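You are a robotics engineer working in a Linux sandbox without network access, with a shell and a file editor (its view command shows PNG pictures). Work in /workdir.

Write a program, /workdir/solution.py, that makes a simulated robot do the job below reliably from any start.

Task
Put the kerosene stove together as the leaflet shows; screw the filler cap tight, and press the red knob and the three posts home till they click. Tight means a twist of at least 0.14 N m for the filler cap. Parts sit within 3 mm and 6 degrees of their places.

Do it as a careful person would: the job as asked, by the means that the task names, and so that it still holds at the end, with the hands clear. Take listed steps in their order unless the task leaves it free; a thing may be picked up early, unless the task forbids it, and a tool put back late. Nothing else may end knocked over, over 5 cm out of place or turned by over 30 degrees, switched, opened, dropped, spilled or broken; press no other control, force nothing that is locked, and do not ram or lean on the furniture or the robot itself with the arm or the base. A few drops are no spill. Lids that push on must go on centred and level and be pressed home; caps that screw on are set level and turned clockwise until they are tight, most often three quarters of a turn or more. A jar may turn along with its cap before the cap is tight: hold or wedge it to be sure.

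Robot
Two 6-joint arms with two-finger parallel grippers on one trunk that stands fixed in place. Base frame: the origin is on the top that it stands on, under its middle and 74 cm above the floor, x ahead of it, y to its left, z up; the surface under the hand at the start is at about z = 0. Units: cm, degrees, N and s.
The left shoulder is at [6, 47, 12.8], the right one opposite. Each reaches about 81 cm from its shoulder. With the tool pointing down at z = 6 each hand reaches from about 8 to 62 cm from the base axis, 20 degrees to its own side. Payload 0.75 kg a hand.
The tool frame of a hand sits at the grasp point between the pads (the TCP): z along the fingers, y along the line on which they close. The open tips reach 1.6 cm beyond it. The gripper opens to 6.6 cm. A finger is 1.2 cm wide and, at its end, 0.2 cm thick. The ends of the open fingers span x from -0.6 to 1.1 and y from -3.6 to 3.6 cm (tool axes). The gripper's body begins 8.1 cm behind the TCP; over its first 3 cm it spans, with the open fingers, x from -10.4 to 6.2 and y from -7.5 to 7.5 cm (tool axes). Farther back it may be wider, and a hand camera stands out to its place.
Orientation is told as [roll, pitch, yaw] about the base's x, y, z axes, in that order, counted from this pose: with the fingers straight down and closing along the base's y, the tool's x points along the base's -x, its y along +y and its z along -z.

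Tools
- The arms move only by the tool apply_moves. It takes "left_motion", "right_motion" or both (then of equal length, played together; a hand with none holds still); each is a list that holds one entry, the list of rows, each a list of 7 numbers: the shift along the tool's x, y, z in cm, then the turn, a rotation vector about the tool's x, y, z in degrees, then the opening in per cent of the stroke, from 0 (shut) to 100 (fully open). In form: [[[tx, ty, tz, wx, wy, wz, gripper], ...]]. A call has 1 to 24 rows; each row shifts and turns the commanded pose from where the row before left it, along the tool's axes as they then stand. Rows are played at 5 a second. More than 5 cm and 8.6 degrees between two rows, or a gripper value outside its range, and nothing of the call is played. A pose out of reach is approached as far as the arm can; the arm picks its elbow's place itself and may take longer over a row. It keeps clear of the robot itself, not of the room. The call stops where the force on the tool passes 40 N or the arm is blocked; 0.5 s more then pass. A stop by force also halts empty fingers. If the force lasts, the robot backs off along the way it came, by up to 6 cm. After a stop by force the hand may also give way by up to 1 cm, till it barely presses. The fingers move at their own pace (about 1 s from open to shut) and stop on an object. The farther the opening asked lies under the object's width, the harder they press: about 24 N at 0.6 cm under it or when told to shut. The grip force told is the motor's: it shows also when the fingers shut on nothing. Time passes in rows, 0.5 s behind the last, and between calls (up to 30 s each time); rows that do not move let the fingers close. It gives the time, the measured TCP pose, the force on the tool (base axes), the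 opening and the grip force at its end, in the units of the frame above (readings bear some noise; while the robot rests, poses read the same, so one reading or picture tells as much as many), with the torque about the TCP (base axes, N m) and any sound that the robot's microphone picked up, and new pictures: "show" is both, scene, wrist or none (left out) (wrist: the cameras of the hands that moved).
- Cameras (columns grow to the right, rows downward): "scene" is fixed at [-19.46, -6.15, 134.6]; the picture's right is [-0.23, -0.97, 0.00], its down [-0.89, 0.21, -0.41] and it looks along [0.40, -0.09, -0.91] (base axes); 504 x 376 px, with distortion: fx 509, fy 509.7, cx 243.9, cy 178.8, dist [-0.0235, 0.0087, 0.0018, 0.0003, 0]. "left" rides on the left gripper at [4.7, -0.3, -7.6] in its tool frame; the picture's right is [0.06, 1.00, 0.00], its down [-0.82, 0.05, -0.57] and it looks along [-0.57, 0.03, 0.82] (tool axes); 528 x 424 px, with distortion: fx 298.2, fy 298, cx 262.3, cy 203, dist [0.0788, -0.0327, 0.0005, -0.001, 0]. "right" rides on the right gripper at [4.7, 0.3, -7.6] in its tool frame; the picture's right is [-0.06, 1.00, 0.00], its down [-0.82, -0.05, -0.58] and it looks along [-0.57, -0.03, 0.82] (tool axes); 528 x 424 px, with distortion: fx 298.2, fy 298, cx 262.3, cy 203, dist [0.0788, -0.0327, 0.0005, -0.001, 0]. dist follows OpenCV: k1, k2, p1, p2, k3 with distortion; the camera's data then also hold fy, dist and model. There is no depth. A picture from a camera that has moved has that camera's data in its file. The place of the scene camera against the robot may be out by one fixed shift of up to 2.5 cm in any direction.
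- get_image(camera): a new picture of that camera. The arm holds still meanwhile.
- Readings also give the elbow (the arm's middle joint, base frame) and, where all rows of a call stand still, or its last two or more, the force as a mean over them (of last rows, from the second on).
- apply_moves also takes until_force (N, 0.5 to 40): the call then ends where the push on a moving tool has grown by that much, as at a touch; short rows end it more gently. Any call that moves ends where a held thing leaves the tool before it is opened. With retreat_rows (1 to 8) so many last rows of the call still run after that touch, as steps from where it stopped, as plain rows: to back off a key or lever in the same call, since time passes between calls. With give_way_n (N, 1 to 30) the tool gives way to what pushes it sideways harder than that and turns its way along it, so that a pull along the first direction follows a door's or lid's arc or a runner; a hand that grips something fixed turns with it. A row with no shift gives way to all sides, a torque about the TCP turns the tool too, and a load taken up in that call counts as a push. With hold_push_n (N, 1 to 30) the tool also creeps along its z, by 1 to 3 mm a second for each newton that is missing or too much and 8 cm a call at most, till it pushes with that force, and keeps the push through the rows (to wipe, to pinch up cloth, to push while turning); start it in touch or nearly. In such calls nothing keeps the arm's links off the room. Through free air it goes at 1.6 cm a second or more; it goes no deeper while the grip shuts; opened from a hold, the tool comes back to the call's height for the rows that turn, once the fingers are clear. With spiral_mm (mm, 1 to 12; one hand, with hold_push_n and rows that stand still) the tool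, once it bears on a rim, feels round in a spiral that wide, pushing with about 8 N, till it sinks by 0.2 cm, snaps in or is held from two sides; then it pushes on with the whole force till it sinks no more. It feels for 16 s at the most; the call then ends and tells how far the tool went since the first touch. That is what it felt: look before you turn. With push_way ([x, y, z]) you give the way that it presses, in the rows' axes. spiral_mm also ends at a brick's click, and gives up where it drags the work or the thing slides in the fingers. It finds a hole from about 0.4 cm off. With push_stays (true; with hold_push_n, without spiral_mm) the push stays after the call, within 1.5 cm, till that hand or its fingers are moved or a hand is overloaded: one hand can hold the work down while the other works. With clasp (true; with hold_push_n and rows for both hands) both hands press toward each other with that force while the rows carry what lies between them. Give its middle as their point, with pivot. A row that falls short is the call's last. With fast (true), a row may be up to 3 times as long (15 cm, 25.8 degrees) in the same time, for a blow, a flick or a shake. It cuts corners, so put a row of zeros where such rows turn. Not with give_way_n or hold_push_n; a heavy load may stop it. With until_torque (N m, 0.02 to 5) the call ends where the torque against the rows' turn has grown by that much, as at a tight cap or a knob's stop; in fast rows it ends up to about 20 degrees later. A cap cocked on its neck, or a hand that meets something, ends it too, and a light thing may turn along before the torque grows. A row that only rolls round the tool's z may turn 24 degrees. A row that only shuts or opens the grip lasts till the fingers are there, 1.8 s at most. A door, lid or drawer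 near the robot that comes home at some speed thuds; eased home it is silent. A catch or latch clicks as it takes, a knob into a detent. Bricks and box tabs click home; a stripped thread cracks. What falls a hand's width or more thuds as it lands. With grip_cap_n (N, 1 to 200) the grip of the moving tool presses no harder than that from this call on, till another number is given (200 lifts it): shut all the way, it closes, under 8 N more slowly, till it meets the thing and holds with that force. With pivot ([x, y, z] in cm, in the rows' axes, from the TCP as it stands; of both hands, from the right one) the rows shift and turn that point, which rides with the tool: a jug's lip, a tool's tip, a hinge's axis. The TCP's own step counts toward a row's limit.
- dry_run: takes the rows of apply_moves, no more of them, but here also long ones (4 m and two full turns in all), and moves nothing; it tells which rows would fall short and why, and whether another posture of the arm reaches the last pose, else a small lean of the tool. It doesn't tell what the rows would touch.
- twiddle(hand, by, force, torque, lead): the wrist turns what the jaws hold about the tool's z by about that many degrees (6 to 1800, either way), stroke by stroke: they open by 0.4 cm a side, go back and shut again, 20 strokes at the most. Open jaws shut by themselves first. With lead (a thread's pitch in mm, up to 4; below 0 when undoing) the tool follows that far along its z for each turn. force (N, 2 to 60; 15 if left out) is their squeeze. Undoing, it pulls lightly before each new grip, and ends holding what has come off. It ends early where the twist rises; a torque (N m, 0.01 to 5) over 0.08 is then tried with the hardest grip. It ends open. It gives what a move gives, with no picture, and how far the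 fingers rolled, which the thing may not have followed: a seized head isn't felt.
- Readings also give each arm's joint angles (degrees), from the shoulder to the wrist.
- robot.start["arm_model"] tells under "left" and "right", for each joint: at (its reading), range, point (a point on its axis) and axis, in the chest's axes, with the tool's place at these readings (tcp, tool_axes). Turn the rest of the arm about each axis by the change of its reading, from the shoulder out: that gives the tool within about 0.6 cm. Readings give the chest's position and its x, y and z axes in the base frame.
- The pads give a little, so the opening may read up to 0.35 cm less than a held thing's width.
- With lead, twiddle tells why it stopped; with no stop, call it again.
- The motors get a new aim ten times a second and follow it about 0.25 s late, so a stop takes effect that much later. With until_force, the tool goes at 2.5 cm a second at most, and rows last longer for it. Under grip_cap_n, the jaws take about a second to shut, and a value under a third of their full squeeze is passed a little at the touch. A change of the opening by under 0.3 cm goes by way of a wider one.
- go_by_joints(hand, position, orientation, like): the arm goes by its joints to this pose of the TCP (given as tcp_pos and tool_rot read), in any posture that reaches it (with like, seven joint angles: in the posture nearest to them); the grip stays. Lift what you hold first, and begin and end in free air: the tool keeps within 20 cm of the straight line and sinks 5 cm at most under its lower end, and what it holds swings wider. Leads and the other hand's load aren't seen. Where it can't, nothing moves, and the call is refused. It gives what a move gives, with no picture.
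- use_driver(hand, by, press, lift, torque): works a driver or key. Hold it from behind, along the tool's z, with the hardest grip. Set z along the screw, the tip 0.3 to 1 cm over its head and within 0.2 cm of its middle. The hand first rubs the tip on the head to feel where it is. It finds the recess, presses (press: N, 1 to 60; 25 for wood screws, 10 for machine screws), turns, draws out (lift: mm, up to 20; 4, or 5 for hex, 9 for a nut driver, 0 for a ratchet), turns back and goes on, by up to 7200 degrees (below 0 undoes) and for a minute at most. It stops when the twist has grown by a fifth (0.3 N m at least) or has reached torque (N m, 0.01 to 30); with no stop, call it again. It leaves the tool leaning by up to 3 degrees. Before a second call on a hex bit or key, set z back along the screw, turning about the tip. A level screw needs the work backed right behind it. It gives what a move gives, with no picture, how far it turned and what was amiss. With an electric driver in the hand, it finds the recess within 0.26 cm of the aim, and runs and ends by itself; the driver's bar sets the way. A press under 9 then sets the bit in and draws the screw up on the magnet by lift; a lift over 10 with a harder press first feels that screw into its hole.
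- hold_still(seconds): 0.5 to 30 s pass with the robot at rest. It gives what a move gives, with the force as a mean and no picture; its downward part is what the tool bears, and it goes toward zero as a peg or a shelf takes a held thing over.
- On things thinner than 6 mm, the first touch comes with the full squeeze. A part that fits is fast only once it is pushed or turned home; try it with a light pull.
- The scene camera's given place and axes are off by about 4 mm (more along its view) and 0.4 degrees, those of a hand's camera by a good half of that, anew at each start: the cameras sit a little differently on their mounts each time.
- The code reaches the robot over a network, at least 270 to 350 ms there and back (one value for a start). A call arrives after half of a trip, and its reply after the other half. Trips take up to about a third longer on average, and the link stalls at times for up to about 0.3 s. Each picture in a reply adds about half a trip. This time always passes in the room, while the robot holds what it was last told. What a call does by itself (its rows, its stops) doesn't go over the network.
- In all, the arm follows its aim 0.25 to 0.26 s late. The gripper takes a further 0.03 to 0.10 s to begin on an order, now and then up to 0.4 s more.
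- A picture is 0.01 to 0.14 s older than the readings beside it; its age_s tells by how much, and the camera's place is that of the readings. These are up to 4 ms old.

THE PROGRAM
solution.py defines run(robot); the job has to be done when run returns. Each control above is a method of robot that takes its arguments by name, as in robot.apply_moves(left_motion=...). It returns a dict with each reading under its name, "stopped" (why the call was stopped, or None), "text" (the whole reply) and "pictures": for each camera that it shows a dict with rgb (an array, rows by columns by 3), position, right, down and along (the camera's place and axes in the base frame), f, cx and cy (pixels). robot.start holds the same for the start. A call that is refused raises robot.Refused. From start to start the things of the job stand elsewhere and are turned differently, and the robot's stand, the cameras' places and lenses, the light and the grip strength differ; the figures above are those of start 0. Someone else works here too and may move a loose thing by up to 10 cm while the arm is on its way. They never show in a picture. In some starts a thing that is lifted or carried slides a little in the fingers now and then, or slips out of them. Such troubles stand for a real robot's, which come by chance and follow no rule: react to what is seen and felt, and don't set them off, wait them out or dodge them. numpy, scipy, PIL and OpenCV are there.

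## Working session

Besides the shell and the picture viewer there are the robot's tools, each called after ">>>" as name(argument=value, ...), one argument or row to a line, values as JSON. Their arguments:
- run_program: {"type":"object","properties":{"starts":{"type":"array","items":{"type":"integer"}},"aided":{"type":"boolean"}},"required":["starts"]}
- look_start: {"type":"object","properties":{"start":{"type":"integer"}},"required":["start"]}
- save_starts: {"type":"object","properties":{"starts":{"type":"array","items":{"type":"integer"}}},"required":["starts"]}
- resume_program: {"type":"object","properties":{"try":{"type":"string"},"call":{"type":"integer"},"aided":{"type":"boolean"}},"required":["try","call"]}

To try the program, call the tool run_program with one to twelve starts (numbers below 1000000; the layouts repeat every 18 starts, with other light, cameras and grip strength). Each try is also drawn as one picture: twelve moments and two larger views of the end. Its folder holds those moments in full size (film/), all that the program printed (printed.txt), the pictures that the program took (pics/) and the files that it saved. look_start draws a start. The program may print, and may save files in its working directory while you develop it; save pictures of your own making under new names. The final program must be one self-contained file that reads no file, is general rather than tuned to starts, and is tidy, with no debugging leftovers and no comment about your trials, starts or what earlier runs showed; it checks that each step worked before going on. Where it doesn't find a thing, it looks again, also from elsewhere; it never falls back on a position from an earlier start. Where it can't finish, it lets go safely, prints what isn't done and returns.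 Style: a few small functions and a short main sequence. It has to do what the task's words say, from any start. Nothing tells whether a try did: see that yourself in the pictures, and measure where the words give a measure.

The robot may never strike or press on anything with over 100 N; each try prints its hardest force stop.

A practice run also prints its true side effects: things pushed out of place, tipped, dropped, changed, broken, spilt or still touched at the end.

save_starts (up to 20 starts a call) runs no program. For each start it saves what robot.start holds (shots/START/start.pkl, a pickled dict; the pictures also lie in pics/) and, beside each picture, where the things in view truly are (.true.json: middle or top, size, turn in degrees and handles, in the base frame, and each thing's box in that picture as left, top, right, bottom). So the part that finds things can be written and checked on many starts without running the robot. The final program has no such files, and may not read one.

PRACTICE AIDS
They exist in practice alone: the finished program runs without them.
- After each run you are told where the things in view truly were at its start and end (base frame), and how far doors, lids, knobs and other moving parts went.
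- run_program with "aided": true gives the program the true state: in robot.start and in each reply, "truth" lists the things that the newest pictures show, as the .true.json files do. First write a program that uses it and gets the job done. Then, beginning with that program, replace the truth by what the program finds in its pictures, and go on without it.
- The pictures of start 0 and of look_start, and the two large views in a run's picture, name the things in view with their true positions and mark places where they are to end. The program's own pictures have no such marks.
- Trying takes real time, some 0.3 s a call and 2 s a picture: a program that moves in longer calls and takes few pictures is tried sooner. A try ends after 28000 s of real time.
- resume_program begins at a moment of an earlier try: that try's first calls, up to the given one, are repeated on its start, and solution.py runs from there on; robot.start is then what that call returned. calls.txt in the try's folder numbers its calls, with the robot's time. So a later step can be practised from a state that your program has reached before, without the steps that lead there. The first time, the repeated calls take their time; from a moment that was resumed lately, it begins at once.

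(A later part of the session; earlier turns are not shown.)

>>> run_program(
  starts=[4,12,6],
  aided=true,
)

```text
start 4: the program ran to its end; ended at 42 s after 17 calls; force stops 0; side effects: none; picture: runs/008_start4/film.png
truly, at the start (base frame, cm): stove tank middle [33.0, -18.0, 4.3], turned -90.0 degrees; burner plate middle [39.6, 0.9, 1.0], turned -89.0 degrees; narrow sleeve middle [39.7, 13.3, 3.6], turned 83.0 degrees; wide sleeve middle [43.5, -58.7, 3.6], turned 79.0 degrees; heat shield middle [27.3, -56.7, 3.0], turned 99.0 degrees; flame spreader middle [48.4, -22.3, 1.2], turned 82.0 degrees; pot ring middle [38.7, -39.4, 1.2], turned -90.0 degrees; steel post middle [25.3, 8.9, 7.2], turned 65.0 degrees; steel post middle [22.8, 3.5, 7.2], turned 65.0 degrees; steel post middle [20.2, -1.9, 7.2], turned 65.0 degrees; filler cap middle [18.6, -24.0, 0.9], turned 65.0 degrees; wick knob middle [24.0, -31.4, 1.0], turned 110.0 degrees; cinnamon cup middle [40.7, 47.5, 2.0], turned 90.0 degrees; coriander cup middle [32.3, 47.2, 2.0], turned 90.0 degrees; cardamom cup middle [32.7, 39.2, 2.0], turned 90.0 degrees; cup lid middle [41.0, 39.3, 0.6], turned 90.0 degrees
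truly, at the end (base frame, cm): stove tank middle [29.9, -15.0, 4.3], turned -90.0 degrees; wick tube middle [17.2, 3.3, 3.1], turned 65.0 degrees; burner plate middle [39.6, 0.9, 1.0], turned -89.0 degrees; narrow sleeve middle [39.7, 13.3, 3.6], turned 83.0 degrees; wide sleeve middle [43.5, -58.7, 3.6], turned 79.0 degrees; heat shield middle [27.3, -56.7, 3.0], turned 99.0 degrees; flame spreader middle [48.4, -22.3, 1.2], turned 82.0 degrees; pot ring middle [38.7, -39.4, 1.2], turned -90.0 degrees; steel post middle [25.3, 8.9, 7.2], turned 65.0 degrees; steel post middle [22.8, 3.5, 7.2], turned 65.0 degrees; steel post middle [20.2, -1.9, 7.2], turned 65.0 degrees; filler cap middle [18.6, -24.0, 0.9], turned 65.0 degrees; wick knob middle [24.0, -31.4, 1.0], turned 110.0 degrees; cinnamon cup middle [40.7, 47.5, 2.0], turned 90.0 degrees; coriander cup middle [32.3, 47.2, 2.0], turned 90.0 degrees; cardamom cup middle [32.7, 39.2, 2.0], turned 90.0 degrees
Traceback (most recent call last):
  File "solution.py", line 777, in note_run
    try: main(Spy(robot))
         ~~~~^^^^^^^^^^^^
  File "solution.py", line 861, in run
    calibrate(job,arm,job.tank,TANK_VIEWS)
    ~~~~~~~~~^^^^^^^^^^^^^^^^^^^^^^^^^^^^^
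  File "solution.py", line 657, in calibrate
    raise Trouble(f"the {thing.name} was not seen clearly")
<run_path>.Trouble: the tank was not seen clearly

start 12: the program ran to its end; ended at 792 s after 398 calls; force stops 0; side effects: none; picture: runs/008_start12/film.png
truly, at the start (base frame, cm): stove tank middle [33.0, -28.0, 4.3], turned -90.0 degrees; burner plate middle [43.3, -10.0, 1.0], turned -94.0 degrees; narrow sleeve middle [37.9, 3.1, 3.6], turned 126.0 degrees; wide sleeve middle [41.7, -68.2, 3.6], turned 106.0 degrees; heat shield middle [20.3, -63.4, 3.0], turned 87.0 degrees; flame spreader middle [50.0, -33.9, 1.2], turned 91.0 degrees; pot ring middle [43.0, -50.3, 1.2], turned -88.0 degrees; steel post middle [25.5, 0.2, 7.2], turned 73.0 degrees; steel post middle [23.8, -5.6, 7.2], turned 73.0 degrees; steel post middle [22.0, -11.3, 7.2], turned 73.0 degrees; filler cap middle [22.1, -45.6, 0.9], turned 111.0 degrees; wick knob middle [20.3, -52.0, 1.0], turned 84.0 degrees; cinnamon cup middle [40.7, 37.5, 2.0], turned 90.0 degrees; round spice box middle [33.5, 54.0, 1.8], turned -90.0 degrees; coriander cup middle [32.3, 37.2, 2.0], turned 90.0 degrees; chilli cup middle [24.0, 38.0, 2.0], turned 90.0 degrees
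truly, at the end (base frame, cm): stove tank middle [33.1, -28.0, 4.3], turned -90.0 degrees; wick tube middle [30.1, -26.3, 7.6], turned 92.0 degrees; burner plate middle [33.9, -27.9, 9.9], turned -88.0 degrees; narrow sleeve middle [35.1, -27.7, 12.6], turned 51.0 degrees; wide sleeve middle [35.2, -27.6, 12.5], turned -163.0 degrees; heat shield middle [34.9, -27.7, 12.0], turned 162.0 degrees; flame spreader middle [36.8, -27.3, 16.3], turned 44.0 degrees; pot ring middle [33.6, -25.0, 14.3], turned 39.0 degrees; steel post middle [37.1, -35.0, 11.7], turned 27.0 degrees; steel post middle [24.6, -16.7, 0.6], turned 134.0 degrees; steel post middle [45.4, -14.5, 0.6], turned -52.0 degrees; wick knob middle [20.3, -52.0, 1.0], turned 84.0 degrees; cinnamon cup middle [40.7, 37.5, 2.0], turned 90.0 degrees; round spice box middle [33.5, 54.0, 1.8], turned -90.0 degrees; coriander cup middle [32.3, 37.2, 2.0], turned 90.0 degrees; chilli cup middle [24.0, 38.0, 2.0], turned 90.0 degrees

start 6: the program ran to its end; ended at 81 s after 36 calls; force stops 0; side effects: none; picture: runs/008_start6/film.png
truly, at the start (base frame, cm): stove tank middle [33.0, -28.0, 4.3], turned -90.0 degrees; wick tube middle [17.7, -9.1, 3.1], turned 93.0 degrees; wick tube middle [18.0, -14.1, 3.1], turned 93.0 degrees; wick tube middle [21.9, -3.9, 3.1], turned 93.0 degrees; wick tube middle [22.2, -8.9, 3.1], turned 93.0 degrees; burner plate middle [42.1, -9.7, 1.0], turned -83.0 degrees; narrow sleeve middle [34.9, 6.4, 3.6], turned 82.0 degrees; wide sleeve middle [36.7, -67.1, 3.6], turned 83.0 degrees; heat shield middle [20.7, -63.9, 3.0], turned 90.0 degrees; flame spreader middle [48.7, -25.8, 1.2], turned 88.0 degrees; pot ring middle [40.9, -49.7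, 1.2], turned -91.0 degrees; steel post middle [26.7, -0.2, 7.2], turned 93.0 degrees; steel post middle [27.1, -6.1, 7.2], turned 93.0 degrees; steel post middle [27.4, -12.1, 7.2], turned 93.0 degrees; filler cap middle [14.6, -35.6, 0.9], turned 62.0 degrees; wick knob middle [23.5, -51.6, 1.0], turned 110.0 degrees
truly, at the end (base frame, cm): stove tank middle [33.0, -28.0, 4.3], turned -90.0 degrees; wick tube middle [17.7, -9.1, 3.1], turned 93.0 degrees; wick tube middle [18.0, -14.1, 3.1], turned 93.0 degrees; wick tube middle [21.9, -3.9, 3.1], turned 93.0 degrees; wick tube middle [22.2, -8.9, 3.1], turned 93.0 degrees; burner plate middle [42.1, -9.7, 1.0], turned -83.0 degrees; narrow sleeve middle [34.9, 6.4, 3.6], turned 82.0 degrees; wide sleeve middle [36.7, -67.1, 3.6], turned 83.0 degrees; heat shield middle [20.7, -63.9, 3.0], turned 90.0 degrees; flame spreader middle [48.7, -25.8, 1.2], turned 88.0 degrees; pot ring middle [40.9, -49.7, 1.2], turned -91.0 degrees; steel post middle [26.7, -0.2, 7.2], turned 93.0 degrees; steel post middle [27.1, -6.1, 7.2], turned 93.0 degrees; steel post middle [27.4, -12.1, 7.2], turned 93.0 degrees; filler cap middle [14.6, -35.6, 0.9], turned 62.0 degrees; wick knob middle [29.1, -34.8, 6.4], turned -129.0 degrees
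line 777, in note_run
    try: main(Spy(robot))
         ~~~~^^^^^^^^^^^^
  File "solution.py", line 864, in run
    try: fit_part(job,arm,part)
         ~~~~~~~~^^^^^^^^^^^^^^
  File "solution.py", line 841, in fit_part
    held=grasp(job,arm,part,job.tank.pose@part.seat)
  File "solution.py", line 677, in grasp
    travel(job, arm, backed_off(part.pose @ grip, 6), opening=STROKE)
    ~~~~~~^^^^^^^^^^^^^^^^^^^^^^^^^^^^^^^^^^^^^^^^^^^^^^^^^^^^^^^^^^^
  File "solution.py", line 611, in travel
    raise Trouble("the arm was stopped on its way")
<run_path>.Trouble: the arm was stopped on its way
```

```bash
cd /workdir && wc -l src/*.py dev/*.py && cat build.py
```

```text
    66 src/a_geometry.py
   133 src/b_shapes.py
   135 src/c_pictures.py
   130 src/d_arm.py
    67 src/e_parts.py
    83 src/f_plan.py
    49 src/g_calibrate.py
    81 src/h_handle.py
    58 src/z_notes.py
    17 dev/an5.py
    23 dev/an5b.py
    13 dev/an5c.py
    20 dev/an7.py
    29 dev/ba0.py
    32 dev/base0.py
    27 dev/e1.py
    34 dev/e2.py
    30 dev/e3.py
    21 dev/g2.py
     8 dev/g3.py
    45 dev/g4.py
    39 dev/g_fing.py
    18 dev/g_fing2.py
    47 dev/g_parts.py
    20 dev/g_tank.py
    27 dev/kin.py
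   802 dev/lib.py
    17 dev/pnp5.py
    14 dev/shapes.py
     8 dev/t1.py
    24 dev/t2.py
    14 dev/t3.py
    40 dev/util.py
   123 dev/vis.py
    15 dev/x0.py
    43 dev/x1.py
    50 dev/x2.py
  2402 total
import sys,glob,re
# build.py [extra files] -> solution.py with notes;  build.py final -> clean solution.py; always writes dev/lib.py
core=''.join(open(f).read() for f in sorted(glob.glob('/workdir/src/[a-y]_*.py')))
notes=open('/workdir/src/z_notes.py').read()
open('/workdir/dev/lib.py','w').write(core+notes)
if sys.argv[1:]==['final']:
    text=''.join(l for l in core.splitlines(True) if not re.match(r'\s*note(_\w+)?\(',l)).rstrip()+'\n'
    open('/workdir/solution.py','w').write(text)
elif sys.argv[1:]!=['lib']:
    text=core+notes+''.join(open(f).read() for f in sys.argv[1:])+'\n_main = run\ndef run(robot): note_run(_main, robot)\n'
    open('/workdir/solution.py','w').write(text)
```

```bash
cd /workdir && cat src/a_geometry.py src/b_shapes.py src/c_pictures.py
```

```text
"""Puts the kerosene stove together as its leaflet shows.

Parts are found and measured by fitting their edges in the pictures. The arm first calibrates itself on the tank.
Lengths are in cm and angles in degrees; a pose is a 4 x 4 matrix in the base frame.
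"""
from dataclasses import dataclass, field
from itertools import accumulate, product

import cv2
import numpy as np
from numpy.linalg import inv, norm
from scipy.optimize import least_squares
from scipy.spatial.transform import Rotation


class Trouble(Exception):
    """A step did not work."""


# ---------------------------------------------------------------- poses

DOWN = np.diag([-1.0, 1.0, -1.0, 1.0])


def pose(x=0.0, y=0.0, z=0.0, rx=0.0, ry=0.0, rz=0.0):
    """A shift and a rotation vector as a matrix."""
    T = np.eye(4)
    T[:3, :3], T[:3, 3] = cv2.Rodrigues(np.radians([rx, ry, rz], dtype=float))[0], (x, y, z)
    return T


def between(A, B):
    """The shift and the rotation vector that lead from A to B, in A's axes."""
    D = inv(A) @ B
    return np.r_[D[:3, 3], Rotation.from_matrix(D[:3, :3]).as_rotvec(degrees=True)]


def apply(T, points):
    return np.asarray(points) @ T[:3, :3].T + T[:3, 3]


def raised(T, height):
    return pose(z=height) @ T


def heading(T):
    return np.degrees(np.arctan2(T[1, 0], T[0, 0]))


def tilt(T):
    return np.degrees(np.arccos(np.clip(T[2, 2], -1, 1)))


def upright(T, z=0.0):
    return pose(T[0, 3], T[1, 3], z, rz=heading(T))


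def polar(radius, angle):
    return radius * np.cos(np.radians(angle)), radius * np.sin(np.radians(angle))


def grid(radius, pitch):
    line = np.arange(-round(radius / pitch), round(radius / pitch) + 1) * pitch
    return np.array([(x, y, 0) for x in line for y in line])


# ---------------------------------------------------------------- shapes

@dataclass
class Shape:
    """The edges of a thing, and the surfaces that can hide them, in its own upright frame."""
    rings: list = field(default_factory=list)   # x, y, z, radius
    walls: list = field(default_factory=list)   # x, y, bottom, radius, height
    discs: list = field(default_factory=list)   # x, y, z, inner radius, outer radius
    lines: list = field(default_factory=list)   # two end points

    def __add__(self, other):
        return Shape(*(a + b for a, b in zip(vars(self).values(), vars(other).values())))

    def at(self, T):
        def moved(items):
            return [(*apply(T, item[:3]), *item[3:]) for item in items]
        return Shape(moved(self.rings), moved(self.walls), moved(self.discs), [apply(T, ends) for ends in self.lines])

    def edges(self, eye, pitch):
        """Points on the edges and outlines, with the direction of each."""
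        points, ways, lines = [], [], list(self.lines)
        for x, y, z, r in self.rings:
            a = np.linspace(0, 2 * np.pi, int(np.clip(2 * np.pi * r / pitch, 14, 110)), endpoint=False)
            points.append(np.c_[x + r * np.cos(a), y + r * np.sin(a), z + 0 * a])
            ways.append(np.c_[-np.sin(a), np.cos(a), 0 * a])
        for x, y, z, r, height in self.walls:
            toward = np.arctan2(eye[1] - y, eye[0] - x)
            aside = np.arccos(r / max(np.hypot(eye[0] - x, eye[1] - y), r))
            for a in (toward - aside, toward + aside):
                lines.append([(x + r * np.cos(a), y + r * np.sin(a), top) for top in (z, z + height)])
        for a, b in np.array(lines, float):
            n = int(np.clip(norm(b - a) / pitch, 2, 40))
            points.append(a + np.outer((np.arange(n) + 0.5) / n, b - a))
            ways.append(np.tile((b - a) / norm(b - a), (n, 1)))
        return np.vstack(points), np.vstack(ways)

    def hides(self, points, eye):
        ray = eye - points
        length, flat = norm(ray, axis=1), (ray[:, :2] ** 2).sum(1) + 1e-9
        hidden = np.zeros(len(points), bool)
        for x, y, z, r, height in self.walls:
            offset = points[:, :2] - (x, y)
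            along = (offset * ray[:, :2]).sum(1)
            square = along ** 2 - flat * ((offset ** 2).sum(1) - (r - 0.02) ** 2)
            for side in (-1, 1):
                t = (side * np.sqrt(np.maximum(square, 0)) - along) / flat
                level = points[:, 2] + t * ray[:, 2] - z
                hidden |= (square > 0) & (t * length > 0.08) & (t < 1) & (level > -0.01) & (level < height)
        for x, y, z, inner, outer in self.discs:
            t = (z - points[:, 2]) / (ray[:, 2] + 1e-9)
            r = norm(points[:, :2] + t[:, None] * ray[:, :2] - (x, y), axis=1)
            hidden |= (t * length > 0.05) & (t < 1) & (r > inner) & (r < outer)
        return hidden

    def size(self):
        """The radius and the height of an upright cylinder round it."""
        return max(np.hypot(x, y) + r for x, y, _, r in self.rings), max(ring[2] for ring in self.rings)

    def surface(self):
        """Points over the outside, to keep clear of."""
        points = [np.linspace(a, b, 8) for a, b in self.lines]
        for x, y, z, r, height in self.walls:
            angles = np.linspace(0, 360, int(4 + 4 * r), endpoint=False)
            for level in np.arange(z + height, z - 0.01, -2.0):
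                points.append(np.c_[np.transpose(polar(r, angles)) + (x, y), level + 0 * angles])
        return np.vstack(points)


def rod(r, bottom, top):
    return Shape([(0, 0, bottom, r), (0, 0, top, r)], [(0, 0, bottom, r, top - bottom)], [(0, 0, top, 0, r - 0.03)])


def pipe(r, bore, bottom, top):
    shape = rod(r, bottom, top) + Shape([(0, 0, top, bore)] if r - bore > 0.15 else [])
    shape.discs = [(0, 0, top, bore + 0.03, r - 0.03)]
    return shape


def socket(r, top):
    return pipe(r, 0.63, 5, top - 0.01) + Shape(discs=[(0, 0, top - 0.2, 0, r)])


def copies(shape, places):
    return sum((shape.at(place) for place in places), Shape())


def around(radius, angles, z=0.0):
    return [pose(*polar(radius, angle), z, rz=angle) for angle in angles]


WICK_ANGLES, POST_ANGLES, NECK_ANGLE, SPINDLE_ANGLE = range(30, 360, 60), (60, 180, 300), 120, 240
TANK = (Shape([(0, 0, 4.95, 9.62), (0, 0, 0.5, 9.85)], [(0, 0, 0, 9.62, 4.95)], [(0, 0, 4.9, 0, 9.6)])
        + rod(1.41, 5, 8.53)
        + copies(socket(0.95, 6.8), around(3.4, WICK_ANGLES))
        + copies(socket(0.98, 6.2), around(8.1, POST_ANGLES))
        + copies(rod(1.24, 5, 5.15) + rod(0.99, 5.15, 6.25), around(7.9, [NECK_ANGLE]))
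        + copies(rod(0.8, 5, 5.38) + rod(0.28, 5.38, 6.36), around(7.9, [SPINDLE_ANGLE])))
TUBE = rod(0.58, 0, 4.2) + rod(0.5, 4.2, 5.0)
POST = rod(0.6, 0, 12.15) + rod(0.37, 12.15, 13.2)
PLATE = (pipe(6.45, 6.15, 0, 0.7) + rod(1.89, 0.25, 2.0)
         + Shape([(0, 0, 0.6, 4.7), (0, 0, 0.6, 5.0)], discs=[(0, 0, 0.25, 0, 6.45)])
         + copies(Shape([(0, 0, 0.25, 0.73)]), around(3.4, WICK_ANGLES)))
FIN = Shape(lines=[[(4.2, y, 2.35), (9.3, y, 2.35)] for y in (-0.19, 0.19)])
RING = (pipe(9.5, 6.52, 0, 0.3) + Shape([(0, 0, 0, 6.52)]) + copies(FIN, around(0, (0, 120, 240)))
        + copies(Shape([(0, 0, 0.3, 0.46)]), around(8.1, POST_ANGLES)))
TUBE_HOLES = [pose(x, y, 0.5) for x, y in ((-4.5, -7.5), (-4.5, -2.5), (0, -2.5), (-4.5, 2.5), (0, 2.5), (-4.5, 7.5))]
POST_HOLES = [pose(5, y, 0.5) for y in (-6, 0, 6)]
CORNERS = [(-6.5, -9.5, 2.15), (7, -9.5, 2.15), (7, 9.5, 2.15), (-6.5, 9.5, 2.15)]
RACK = (Shape(lines=[[CORNERS[i - 1], CORNERS[i]] for i in range(4)])
        + copies(Shape([(0, 0, 1.65, 0.71)], discs=[(0, 0, 1.64, 0, 3)]), TUBE_HOLES + POST_HOLES))


def finger_edges(width):
    corners = [(1.4, 2.61, -2.25), (0.89, 0, 1.58), (-0.16, 0, 1.58), (-1.95, 0.5, -3.25)]
    return Shape(lines=[[(x, side * (y + width / 2), z) for x, y, z in corners[i:i + 2]]
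                        for side in (-1, 1) for i in range(3)])


def finger_gap(points, width):
    """About how far points in the tool frame are from the fingers."""
    x, y, back = points[..., 0], abs(points[..., 1]) - width / 2, 1.58 - points[..., 2]
    near = np.interp(back, (0, 3.8, 5.6, 6.5), (0.9, 1.4, 2.2, 2.95))
    return np.max([-back, back - 10, x - near, np.maximum(-0.16 - 0.37 * back, -3) - x,
                   0.1 * back - y, 0.83 * (y - np.minimum(0.1 + 0.68 * back, 4.2))], axis=0)


def body_gap(points, width):
    """About how far points in the tool frame are from the gripper's body and camera."""
    boxes = (((1.35, 0, -12), (4.85, max(5.5, 4.2 + width / 2), 3.9)), ((-7, 0, -11), (3.4, 3.5, 2.9)),
             ((4.7, 0, -9), (1.7, 2.2, 1.8)))
    return np.min([(abs(points - middle) - half).max(-1) for middle, half in boxes], axis=0)


# ---------------------------------------------------------------- pictures

LYING = (0.5, 0.5, 0.06, 0.15, 0.15, 3.0)   # how far the pose of a thing on the table may differ from a guess


class View:
    """A picture, with the camera's pose and with the pixels that the fingers leave free."""

    def __init__(self, picture):
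        self.rgb = picture["rgb"]
        self.focal, self.centre = np.array([picture["f"], picture["fy"]]), np.array([picture["cx"], picture["cy"]])
        self.distortion = np.array(picture["dist"], float)
        self.pose = pose(*picture["position"])
        self.pose[:3, :3] = Rotation.from_matrix(np.transpose([picture[k] for k in ("right", "down", "along")])).as_matrix()
        soft = cv2.GaussianBlur(np.log(self.rgb.astype(np.float32) + 25), (0, 0), 0.9)
        self.slopes = [cv2.Sobel(soft, -1, dx, 1 - dx, scale=1 / 8) for dx in (1, 0)]
        self.free = np.ones(self.rgb.shape[:2], bool)
        self.maps = {}

    def rays(self, pixels):
        lens = np.array([[self.focal[0], 0, self.centre[0]], [0, self.focal[1], self.centre[1]], [0, 0, 1]])
        flat = cv2.undistortPoints(np.reshape(pixels, (-1, 1, 2)).astype(float), lens, self.distortion)[:, 0]
        return np.c_[flat, np.ones(len(flat))] @ self.pose[:3, :3].T

    def mask_fingers(self, tool, width):
        height, breadth = self.free.shape
        rays = self.rays(np.mgrid[1.5:breadth:4, 1.5:height:4].T) @ tool[:3, :3]
        eye = apply(inv(tool), self.pose[:3, 3])
        hidden = np.zeros(len(rays), bool)
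        for z in np.arange(1.57, -6.8, -0.3):
            hidden |= finger_gap(eye + rays * (z - eye[2]) / rays[:, 2:], width) < 0.05
        hidden = cv2.dilate(hidden.reshape(height // 4, -1).astype(np.uint8), np.ones((3, 3), np.uint8))
        self.free = cv2.resize(hidden, (breadth, height), interpolation=cv2.INTER_NEAREST) == 0

    def pixels(self, points):
        local = apply(inv(self.pose), points)
        x, y = (np.clip(local[..., i] / np.maximum(local[..., 2], 0.5), -1.3, 1.3) for i in (0, 1))
        k1, k2, p1, p2, k3 = self.distortion
        r2 = x * x + y * y
        k = 1 + r2 * (k1 + r2 * (k2 + r2 * k3))
        bent = [x * k + 2 * p1 * x * y + p2 * (r2 + 2 * x * x), y * k + p1 * (r2 + 2 * y * y) + 2 * p2 * x * y]
        return np.stack(bent, -1) * self.focal + self.centre

    def lookup(self, pixels):
        """Row and column of each pixel, and whether the picture shows it."""
        height, breadth = self.free.shape
        u, v = (np.clip(np.rint(pixels[..., i]).astype(int), 2, n - 3) for i, n in enumerate((breadth, height)))
        return v, u, (u > 2) & (v > 2) & (u < breadth - 3) & (v < height - 3) & self.free[v, u]

    def outline(self, shape, T, others=(), pitch=0.25):
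        """The edge points of a shape that nothing hides, and the normal of each in the picture."""
        points, ways = shape.edges(apply(inv(T), self.pose[:3, 3]), pitch)
        points, ways = apply(T, points), ways @ T[:3, :3].T
        for cover, place in ((shape, T), *others):
            shown = ~cover.hides(apply(inv(place), points), apply(inv(place), self.pose[:3, 3]))
            points, ways = points[shown], ways[shown]
        along = self.pixels(points + 0.01 * ways) - self.pixels(points)
        return points, along[:, ::-1] * (1, -1) / (norm(along, axis=1, keepdims=True) + 1e-9)

    def nearest_edges(self, pixels, normals, reach):
        """How far along each normal the nearest clear edge lies, and how clear it is."""
        steps = np.arange(-np.ceil(2.5 * reach) - 1, np.ceil(2.5 * reach) + 1.1, 0.5)
        spots = (pixels[:, None] + steps[:, None] * normals[:, None]).astype(np.float32)
        slopes = [cv2.remap(slope, spots, None, cv2.INTER_LINEAR) for slope in self.slopes]
        strength = edge_strength(*slopes, normals[:, :1, None], normals[:, 1:, None])
        before, here, after = strength[:, :-2], strength[:, 1:-1], strength[:, 2:]
        clear = (here > before) * (here >= after) * here / (here + 0.04)
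        best = np.arange(len(pixels)), np.argmax(clear * np.exp(-0.5 * (steps[1:-1] / reach) ** 2), axis=1)
        fine = 0.25 * (before - after)[best] / np.minimum((before - 2 * here + after)[best], -1e-9)
        return steps[best[1] + 1] + np.clip(fine, -0.25, 0.25), clear[best]

    def edge_maps(self, spread):
        """Edge strength for twelve directions, widened by so many pixels."""
        if spread not in self.maps:
            maps = [edge_strength(*self.slopes, *np.float32(polar(1, a))) for a in range(0, 180, 15)]
            wide = [cv2.dilate(m / (m + 0.04), np.ones((2 * spread + 1,) * 2, np.uint8)) for m in maps]
            self.maps[spread] = np.array([cv2.GaussianBlur(m, (0, 0), 0.6 * spread) for m in wide])
        return self.maps[spread]

    def votes(self, shape, T, shifts, spread, others=()):
        """For each shift of a shape: the sum of the edge strength under its outline, and the number of points."""
        points, normals = self.outline(shape, T, others, pitch=0.5)
        direction = np.rint(np.arctan2(normals[:, 1], normals[:, 0]) * 12 / np.pi).astype(int) % 12
        v, u, shown = self.lookup(self.pixels(points + shifts[:, None]))
        return np.array([(self.edge_maps(spread)[direction, v, u] * shown).sum(1) + 0.05 * len(points),
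                         shown.sum(1) + 0.2 * len(points) + 1e-9])


def edge_strength(dx, dy, nx, ny):
    return np.sqrt(np.maximum(((dx * nx + dy * ny) ** 2 - 2 * (dx * ny - dy * nx) ** 2).sum(-1), 0))


@dataclass
class Fit:
    pose: np.ndarray
    score: float            # the share of the visible outline that lies on clear edges
    points: int
    weight: np.ndarray      # the inverse covariance of the pose


def fit(views, shape, guess, spread, others=(), start=None, pivot=np.eye(4), reaches=(4, 3, 2, 1.5, 1, 1)):
    """Slides a shape onto the edges in the views. Spread says how far it may shift and turn in the pivot's frame."""
    T, prior = guess if start is None else start, np.diag(1 / np.square(spread))
    for reach in reaches:
        slopes, offsets, clear = np.zeros((0, 6)), np.zeros(0), np.zeros(0)
        frame = T @ pivot
        for view in views:
            points, normals = view.outline(shape, T, others)
            shown = view.lookup(view.pixels(points))[2]
            if shown.any():
                points, normals, pixels = points[shown], normals[shown], view.pixels(points[shown])
                nudged = [view.pixels(apply(frame @ pose(*e) @ inv(frame), points)) for e in 0.01 * np.eye(6)]
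                slopes = np.r_[slopes, 100 * ((nudged - pixels) * normals).sum(-1).T]
                offsets, clear = np.c_[np.array([offsets, clear]), view.nearest_edges(pixels, normals, reach)]
        step = np.zeros(6)
        for _ in range(3):
            trust = clear / (1 + ((offsets - slopes @ step) / (0.6 * reach)) ** 2) ** 2 / 4
            weight = slopes.T @ (slopes * trust[:, None])
            step = np.linalg.solve(weight + prior, slopes.T @ (trust * offsets) - prior @ between(guess @ pivot, frame))
        T = frame @ pose(*step) @ inv(pivot)
    return Fit(T, (clear * np.exp(-0.5 * offsets ** 2)).sum() / (len(clear) + 3), len(clear), weight)


def search(views, shape, guess, radius, turns=(0,), others=(), spread=LYING):
    """The best fit of a shape among level shifts and turns of a guess."""
    pitch = max(0.012 * min(norm(view.pose[:3, 3] - guess[:3, 3]) for view in views), radius / 25)
    shifts, starts = grid(radius, pitch), []
    for angle in turns:
        T = guess @ pose(rz=angle)
        strength, count = sum(view.votes(shape, T, shifts, 2, others) for view in views)
        starts.append(((strength / count).max(), pose(*shifts[np.argmax(strength / count)]) @ T))
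    starts.sort(key=lambda start: -start[0])
    return max((fit(views, shape, T, spread, others) for _, T in starts[:3]), key=lambda found: found.score)
```

```bash
cd /workdir && cat src/d_arm.py src/e_parts.py
```

```text
# ---------------------------------------------------------------- arms

JOINTS = [0, 1, 3, 4, 5, 6]
FRICTION = np.array([0.27, 0.45, 0.52, 0.18, 0.2, 0.25])   # how far each joint trails its command
STROKE = 6.59


class Arm:
    """One arm: its joints, where its tool and camera truly are, and moves that allow for sag and friction."""

    def __init__(self, robot, side):
        self.robot, self.side = robot, side
        model, chest = robot.start["arm_model"][side], np.array(robot.start["chest position"])
        self.zero, self.limits, points, axes = (np.array(model[k], float)[JOINTS] for k in ("at", "range", "point", "axis"))
        self.points, self.axes = points + chest, axes / norm(axes, axis=1, keepdims=True)
        self.twists = np.array([np.r_[np.c_[np.cross(np.eye(3), a), np.cross(p, a)], np.zeros((1, 4))]
                                for p, a in zip(self.points, self.axes)])
        self.home = pose(*(model["tcp"] + chest))
        self.home[:3, :3] = Rotation.from_matrix(np.transpose(model["tool_axes"])).as_matrix()
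        self.errors = np.zeros(12)      # of the joints' zeros, then of the hand's mount
        self.sag = np.array([0, 0.7, 0.55, 0, 0.05, 0])
        self.opening = STROKE
        self.read(robot.start)
        view = View(robot.start["pictures"][side])
        self.camera_mount, self.tool_mount = inv(self.reading) @ view.pose, np.eye(4)
        self.find_fingers([view])
        self.command = None

    def links(self, q):
        angles = np.radians(q - self.zero)[:, None, None]
        turns = np.eye(4) + np.sin(angles) * self.twists + (1 - np.cos(angles)) * self.twists @ self.twists
        return list(accumulate(turns, np.matmul))

    def forward(self, q):
        return self.links(q)[-1] @ self.home

    def inverse(self, T, q):
        for _ in range(25):
            links = self.links(q)
            now = links[-1] @ self.home
            miss = np.r_[T[:3, 3] - now[:3, 3], now[:3, :3] @ between(now, T)[3:]]
            if abs(miss).max() < 1e-3:
                return q
            axes = np.array([link[:3, :3] @ axis for link, axis in zip(links, self.axes)])
            arms = now[:3, 3] - [apply(link, point) for link, point in zip(links, self.points)]
            slopes = np.c_[np.radians(np.cross(axes, arms)), axes].T
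            step = np.linalg.solve(slopes.T @ slopes + 1e-5 * np.eye(6), slopes.T @ miss)
            q = q + step * min(1, 40 / abs(step).max())
        raise Trouble("a pose is out of reach")

    def hand(self, q, errors=None):
        errors = self.errors if errors is None else errors
        return self.forward(q + errors[:6]) @ pose(*errors[6:])

    def tool(self, q=None):
        return self.hand(self.q if q is None else q) @ self.tool_mount

    def solve(self, tool, near=None):
        """The joint readings at which the fingers truly are at this pose."""
        T = tool @ inv(pose(*self.errors[6:]) @ self.tool_mount)
        if near is None:
            x, y, _ = apply(T, (0, 0, -20)) - self.points[1]
            q = self.inverse(T, np.array([self.axes[0, 2] * np.degrees(np.arctan2(y, x)), 10, 80, 0, 80, 0]))
            q[5] = (q[5] + 180) % 360 - 180
        else:
            q = self.inverse(T, near + self.errors[:6])
        q = q - self.errors[:6]
        if (q < self.limits[:, 0] + 2).any() or (q > self.limits[:, 1] - 2).any():
            raise Trouble("a pose is beyond a joint's range")
        return q

    def read(self, reply):
        self.reply, self.width = reply, reply[self.side + "_width"]
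        self.reading = pose(*reply[self.side + "_tcp_pos"]) @ DOWN
        self.reading[:3, :3] = Rotation.from_euler("xyz", reply[self.side + "_tool_rot"], degrees=True).as_matrix() @ DOWN[:3, :3]
        self.q = self.inverse(self.reading, np.array(reply[self.side + "_joint angles"], float)[JOINTS])

    def find_fingers(self, views):
        """Measures where the fingers are against the camera."""
        guess = views[0].pose @ inv(self.camera_mount)
        fits = [fit(views, finger_edges(self.width), guess, [0.3] * 6, start=guess @ pose(*shift), reaches=(6, 4, 3, 2, 1, 1))
                for shift in grid(0.3, 0.3)]
        self.tool_mount = inv(guess) @ max(fits, key=lambda found: found.score).pose

    def look(self):
        self.play([], show="wrist")
        view = View(self.reply["pictures"][self.side])
        view.q, view.pose = self.q, self.hand(self.q) @ self.camera_mount
        view.mask_fingers(self.tool(), self.width)
        return view

    def settle(self):
        """Sets the command anew, where the robot has changed it by itself."""
        self.command = self.forward(self.q - self.sag)
        angles = Rotation.from_matrix((self.command @ DOWN)[:3, :3]).as_euler("xyz", degrees=True)
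        self.read(self.robot.go_by_joints(hand=self.side, position=self.command[:3, 3].tolist(), orientation=angles.tolist()))

    def play(self, path, opening=None, rest=1, **options):
        """Leads the joints through a list of angles, a row for each. Returns why it was stopped, if it was."""
        if self.command is None:
            self.settle()
        self.opening = self.opening if opening is None else min(opening, STROKE)
        start, rows = self.q, []
        for before, q in zip([start, *path], path):
            aim = self.forward(q - self.sag + FRICTION * np.clip((q - before) * len(path) / 0.12, -1, 1))
            for left in range(int(max(norm(between(self.command, aim).reshape(2, 3), axis=1) / (4.9, 8.5))), -1, -1):
                rows.append(between(self.command, aim) / (left + 1))
                self.command = self.command @ pose(*rows[-1])
        rows = [[*row, 100 * self.opening / STROKE] for row in np.round(rows + [np.zeros(6)] * rest, 5).tolist()]
        for first in range(0, len(rows), 24):
            self.read(self.robot.apply_moves(**{self.side + "_motion": [rows[first:first + 24]]}, **options))
            if self.reply["stopped"] or "short by" in self.reply["text"]:
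                self.command = self.reading
                return self.reply["stopped"] or "out of reach"
        note_play(self, rows, path)
        return None

    def line(self, goal, pace=2.0, **options):
        """Moves the tool straight to a pose, at so many cm a row."""
        start = self.tool()
        way, path = between(start, goal), [self.q]
        rows = int(max(norm(way[:3]) / pace, norm(way[3:]) / 6)) + 1
        for row in range(1, rows + 1):
            path.append(self.solve(start @ pose(*way * row / rows), path[-1]))
        return self.play(path[1:], **options)

    def learn_sag(self, goal):
        self.sag = self.sag + 0.35 * np.clip(self.q - goal, -1.5, 1.5)


# ---------------------------------------------------------------- parts

@dataclass(eq=False)
class Part:
    name: str
    shape: Shape
    seat: np.ndarray = None     # its place, in the tank's frame
    depth: float = 0.0          # from the first touch down to the seat
    width: float = 0.0          # between the fingers
    level: float = 0.0          # of the pads' middle, above the part's foot
    offset: float = 0.0         # of the grip from the part's axis
    phase: float = 0.0          # the turn from the part's y axis to the line on which the fingers close
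    symmetry: int = 0           # the least turn that leaves it the same; 0 where it is round
    hole: np.ndarray = None     # its place in the rack
    pose: np.ndarray = None
    fitted: bool = False


def all_parts():
    """The parts in the leaflet's order."""
    return [Part("knob", rod(1.3, 0, 2.0), *around(7.9, [SPINDLE_ANGLE], 5.35), 1.0, 2.6, 1.25),
            Part("cap", rod(1.4, 0, 1.8), *around(7.9, [NECK_ANGLE], 5.5), 0.75, 2.8, 1.25),
            *(Part("tube", TUBE, seat, 1.5, 1.2, 3.7) for seat in around(3.4, WICK_ANGLES, 5.3)),
            Part("plate", PLATE, pose(z=8.6), 1.8, 3.8, 1.5, phase=30, symmetry=60),
            Part("shield", pipe(6.0, 5.9, 0, 6), pose(z=8.85), 0.5, 0.1, 5.3, offset=5.95),
            Part("wide sleeve", pipe(4.6, 4.32, 0, 7.2), pose(z=8.85), 0.5, 0.3, 6.5, offset=4.46),
            Part("narrow sleeve", pipe(2.4, 2.12, 0, 7.2), pose(z=8.85), 1.75, 4.8, 6.8),
            Part("spreader", rod(2.8, 0.6, 0.9) + rod(0.79, 0.9, 2.4), pose(z=15.45), 0.6, 1.6, 2.05),
            *(Part("post", POST, seat, 1.0, 1.2, 11.1) for seat in around(8.1, POST_ANGLES, 5.2)),
            Part("ring", RING, pose(z=17.35), 1.1, 5.1, 1.5, offset=6.75, phase=-90, symmetry=120)]


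class Job:
    """What is known of the table, and the arms that work on it."""

    def __init__(self, robot):
        self.robot, self.right, self.left = robot, Arm(robot, "right"), Arm(robot, "left")
        self.tank, self.rack, self.parts = Part("tank", TANK), Part("rack", RACK), all_parts()
        for name, holes in (("tube", TUBE_HOLES), ("post", POST_HOLES)):
            for part, hole in zip([part for part in self.parts if part.name == name], holes):
                part.hole = hole
        self.fence = np.zeros((0, 3))

    def stove(self):
        return sum((part.shape.at(part.seat) for part in self.parts if part.fitted), TANK)

    def full_rack(self, without=None):
        return sum((part.shape.at(part.hole) for part in self.parts if part.hole is not None and part is not without), RACK)

    def things(self, without=None):
        """Shape and pose of all that stands on the table."""
        loose = [(part.shape, part.pose) for part in self.parts if part.hole is None and not part.fitted and part is not without]
        return [(shape, T) for shape, T in [(self.stove(), self.tank.pose), (self.full_rack(without), self.rack.pose), *loose]
                if T is not None]

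    def obstacles(self, without=None):
        fixed = copies(rod(7, 0, 16), [pose(*arm.points[0, :2]) for arm in (self.right, self.left)]) + rod(5, 0, 40)
        return np.vstack([self.fence, fixed.surface(), *(apply(T, shape.surface()) for shape, T in self.things(without))])

    def fence_in(self):
        """Keeps the hands over the ground that the parts take up: walls and the leaflet stand beyond it."""
        points = np.vstack([apply(T, shape.surface()) for shape, T in self.things()])
        far, right = points[:, 0].max() + 3, points[:, 1].min() - 2
        self.fence = np.array([(far + 0.2 * z, y, z) for y in range(-75, 40, 4) for z in range(2, 35, 4)]
                              + [(x, right, z) for x in range(0, 65, 4) for z in range(2, 45, 4)])
```

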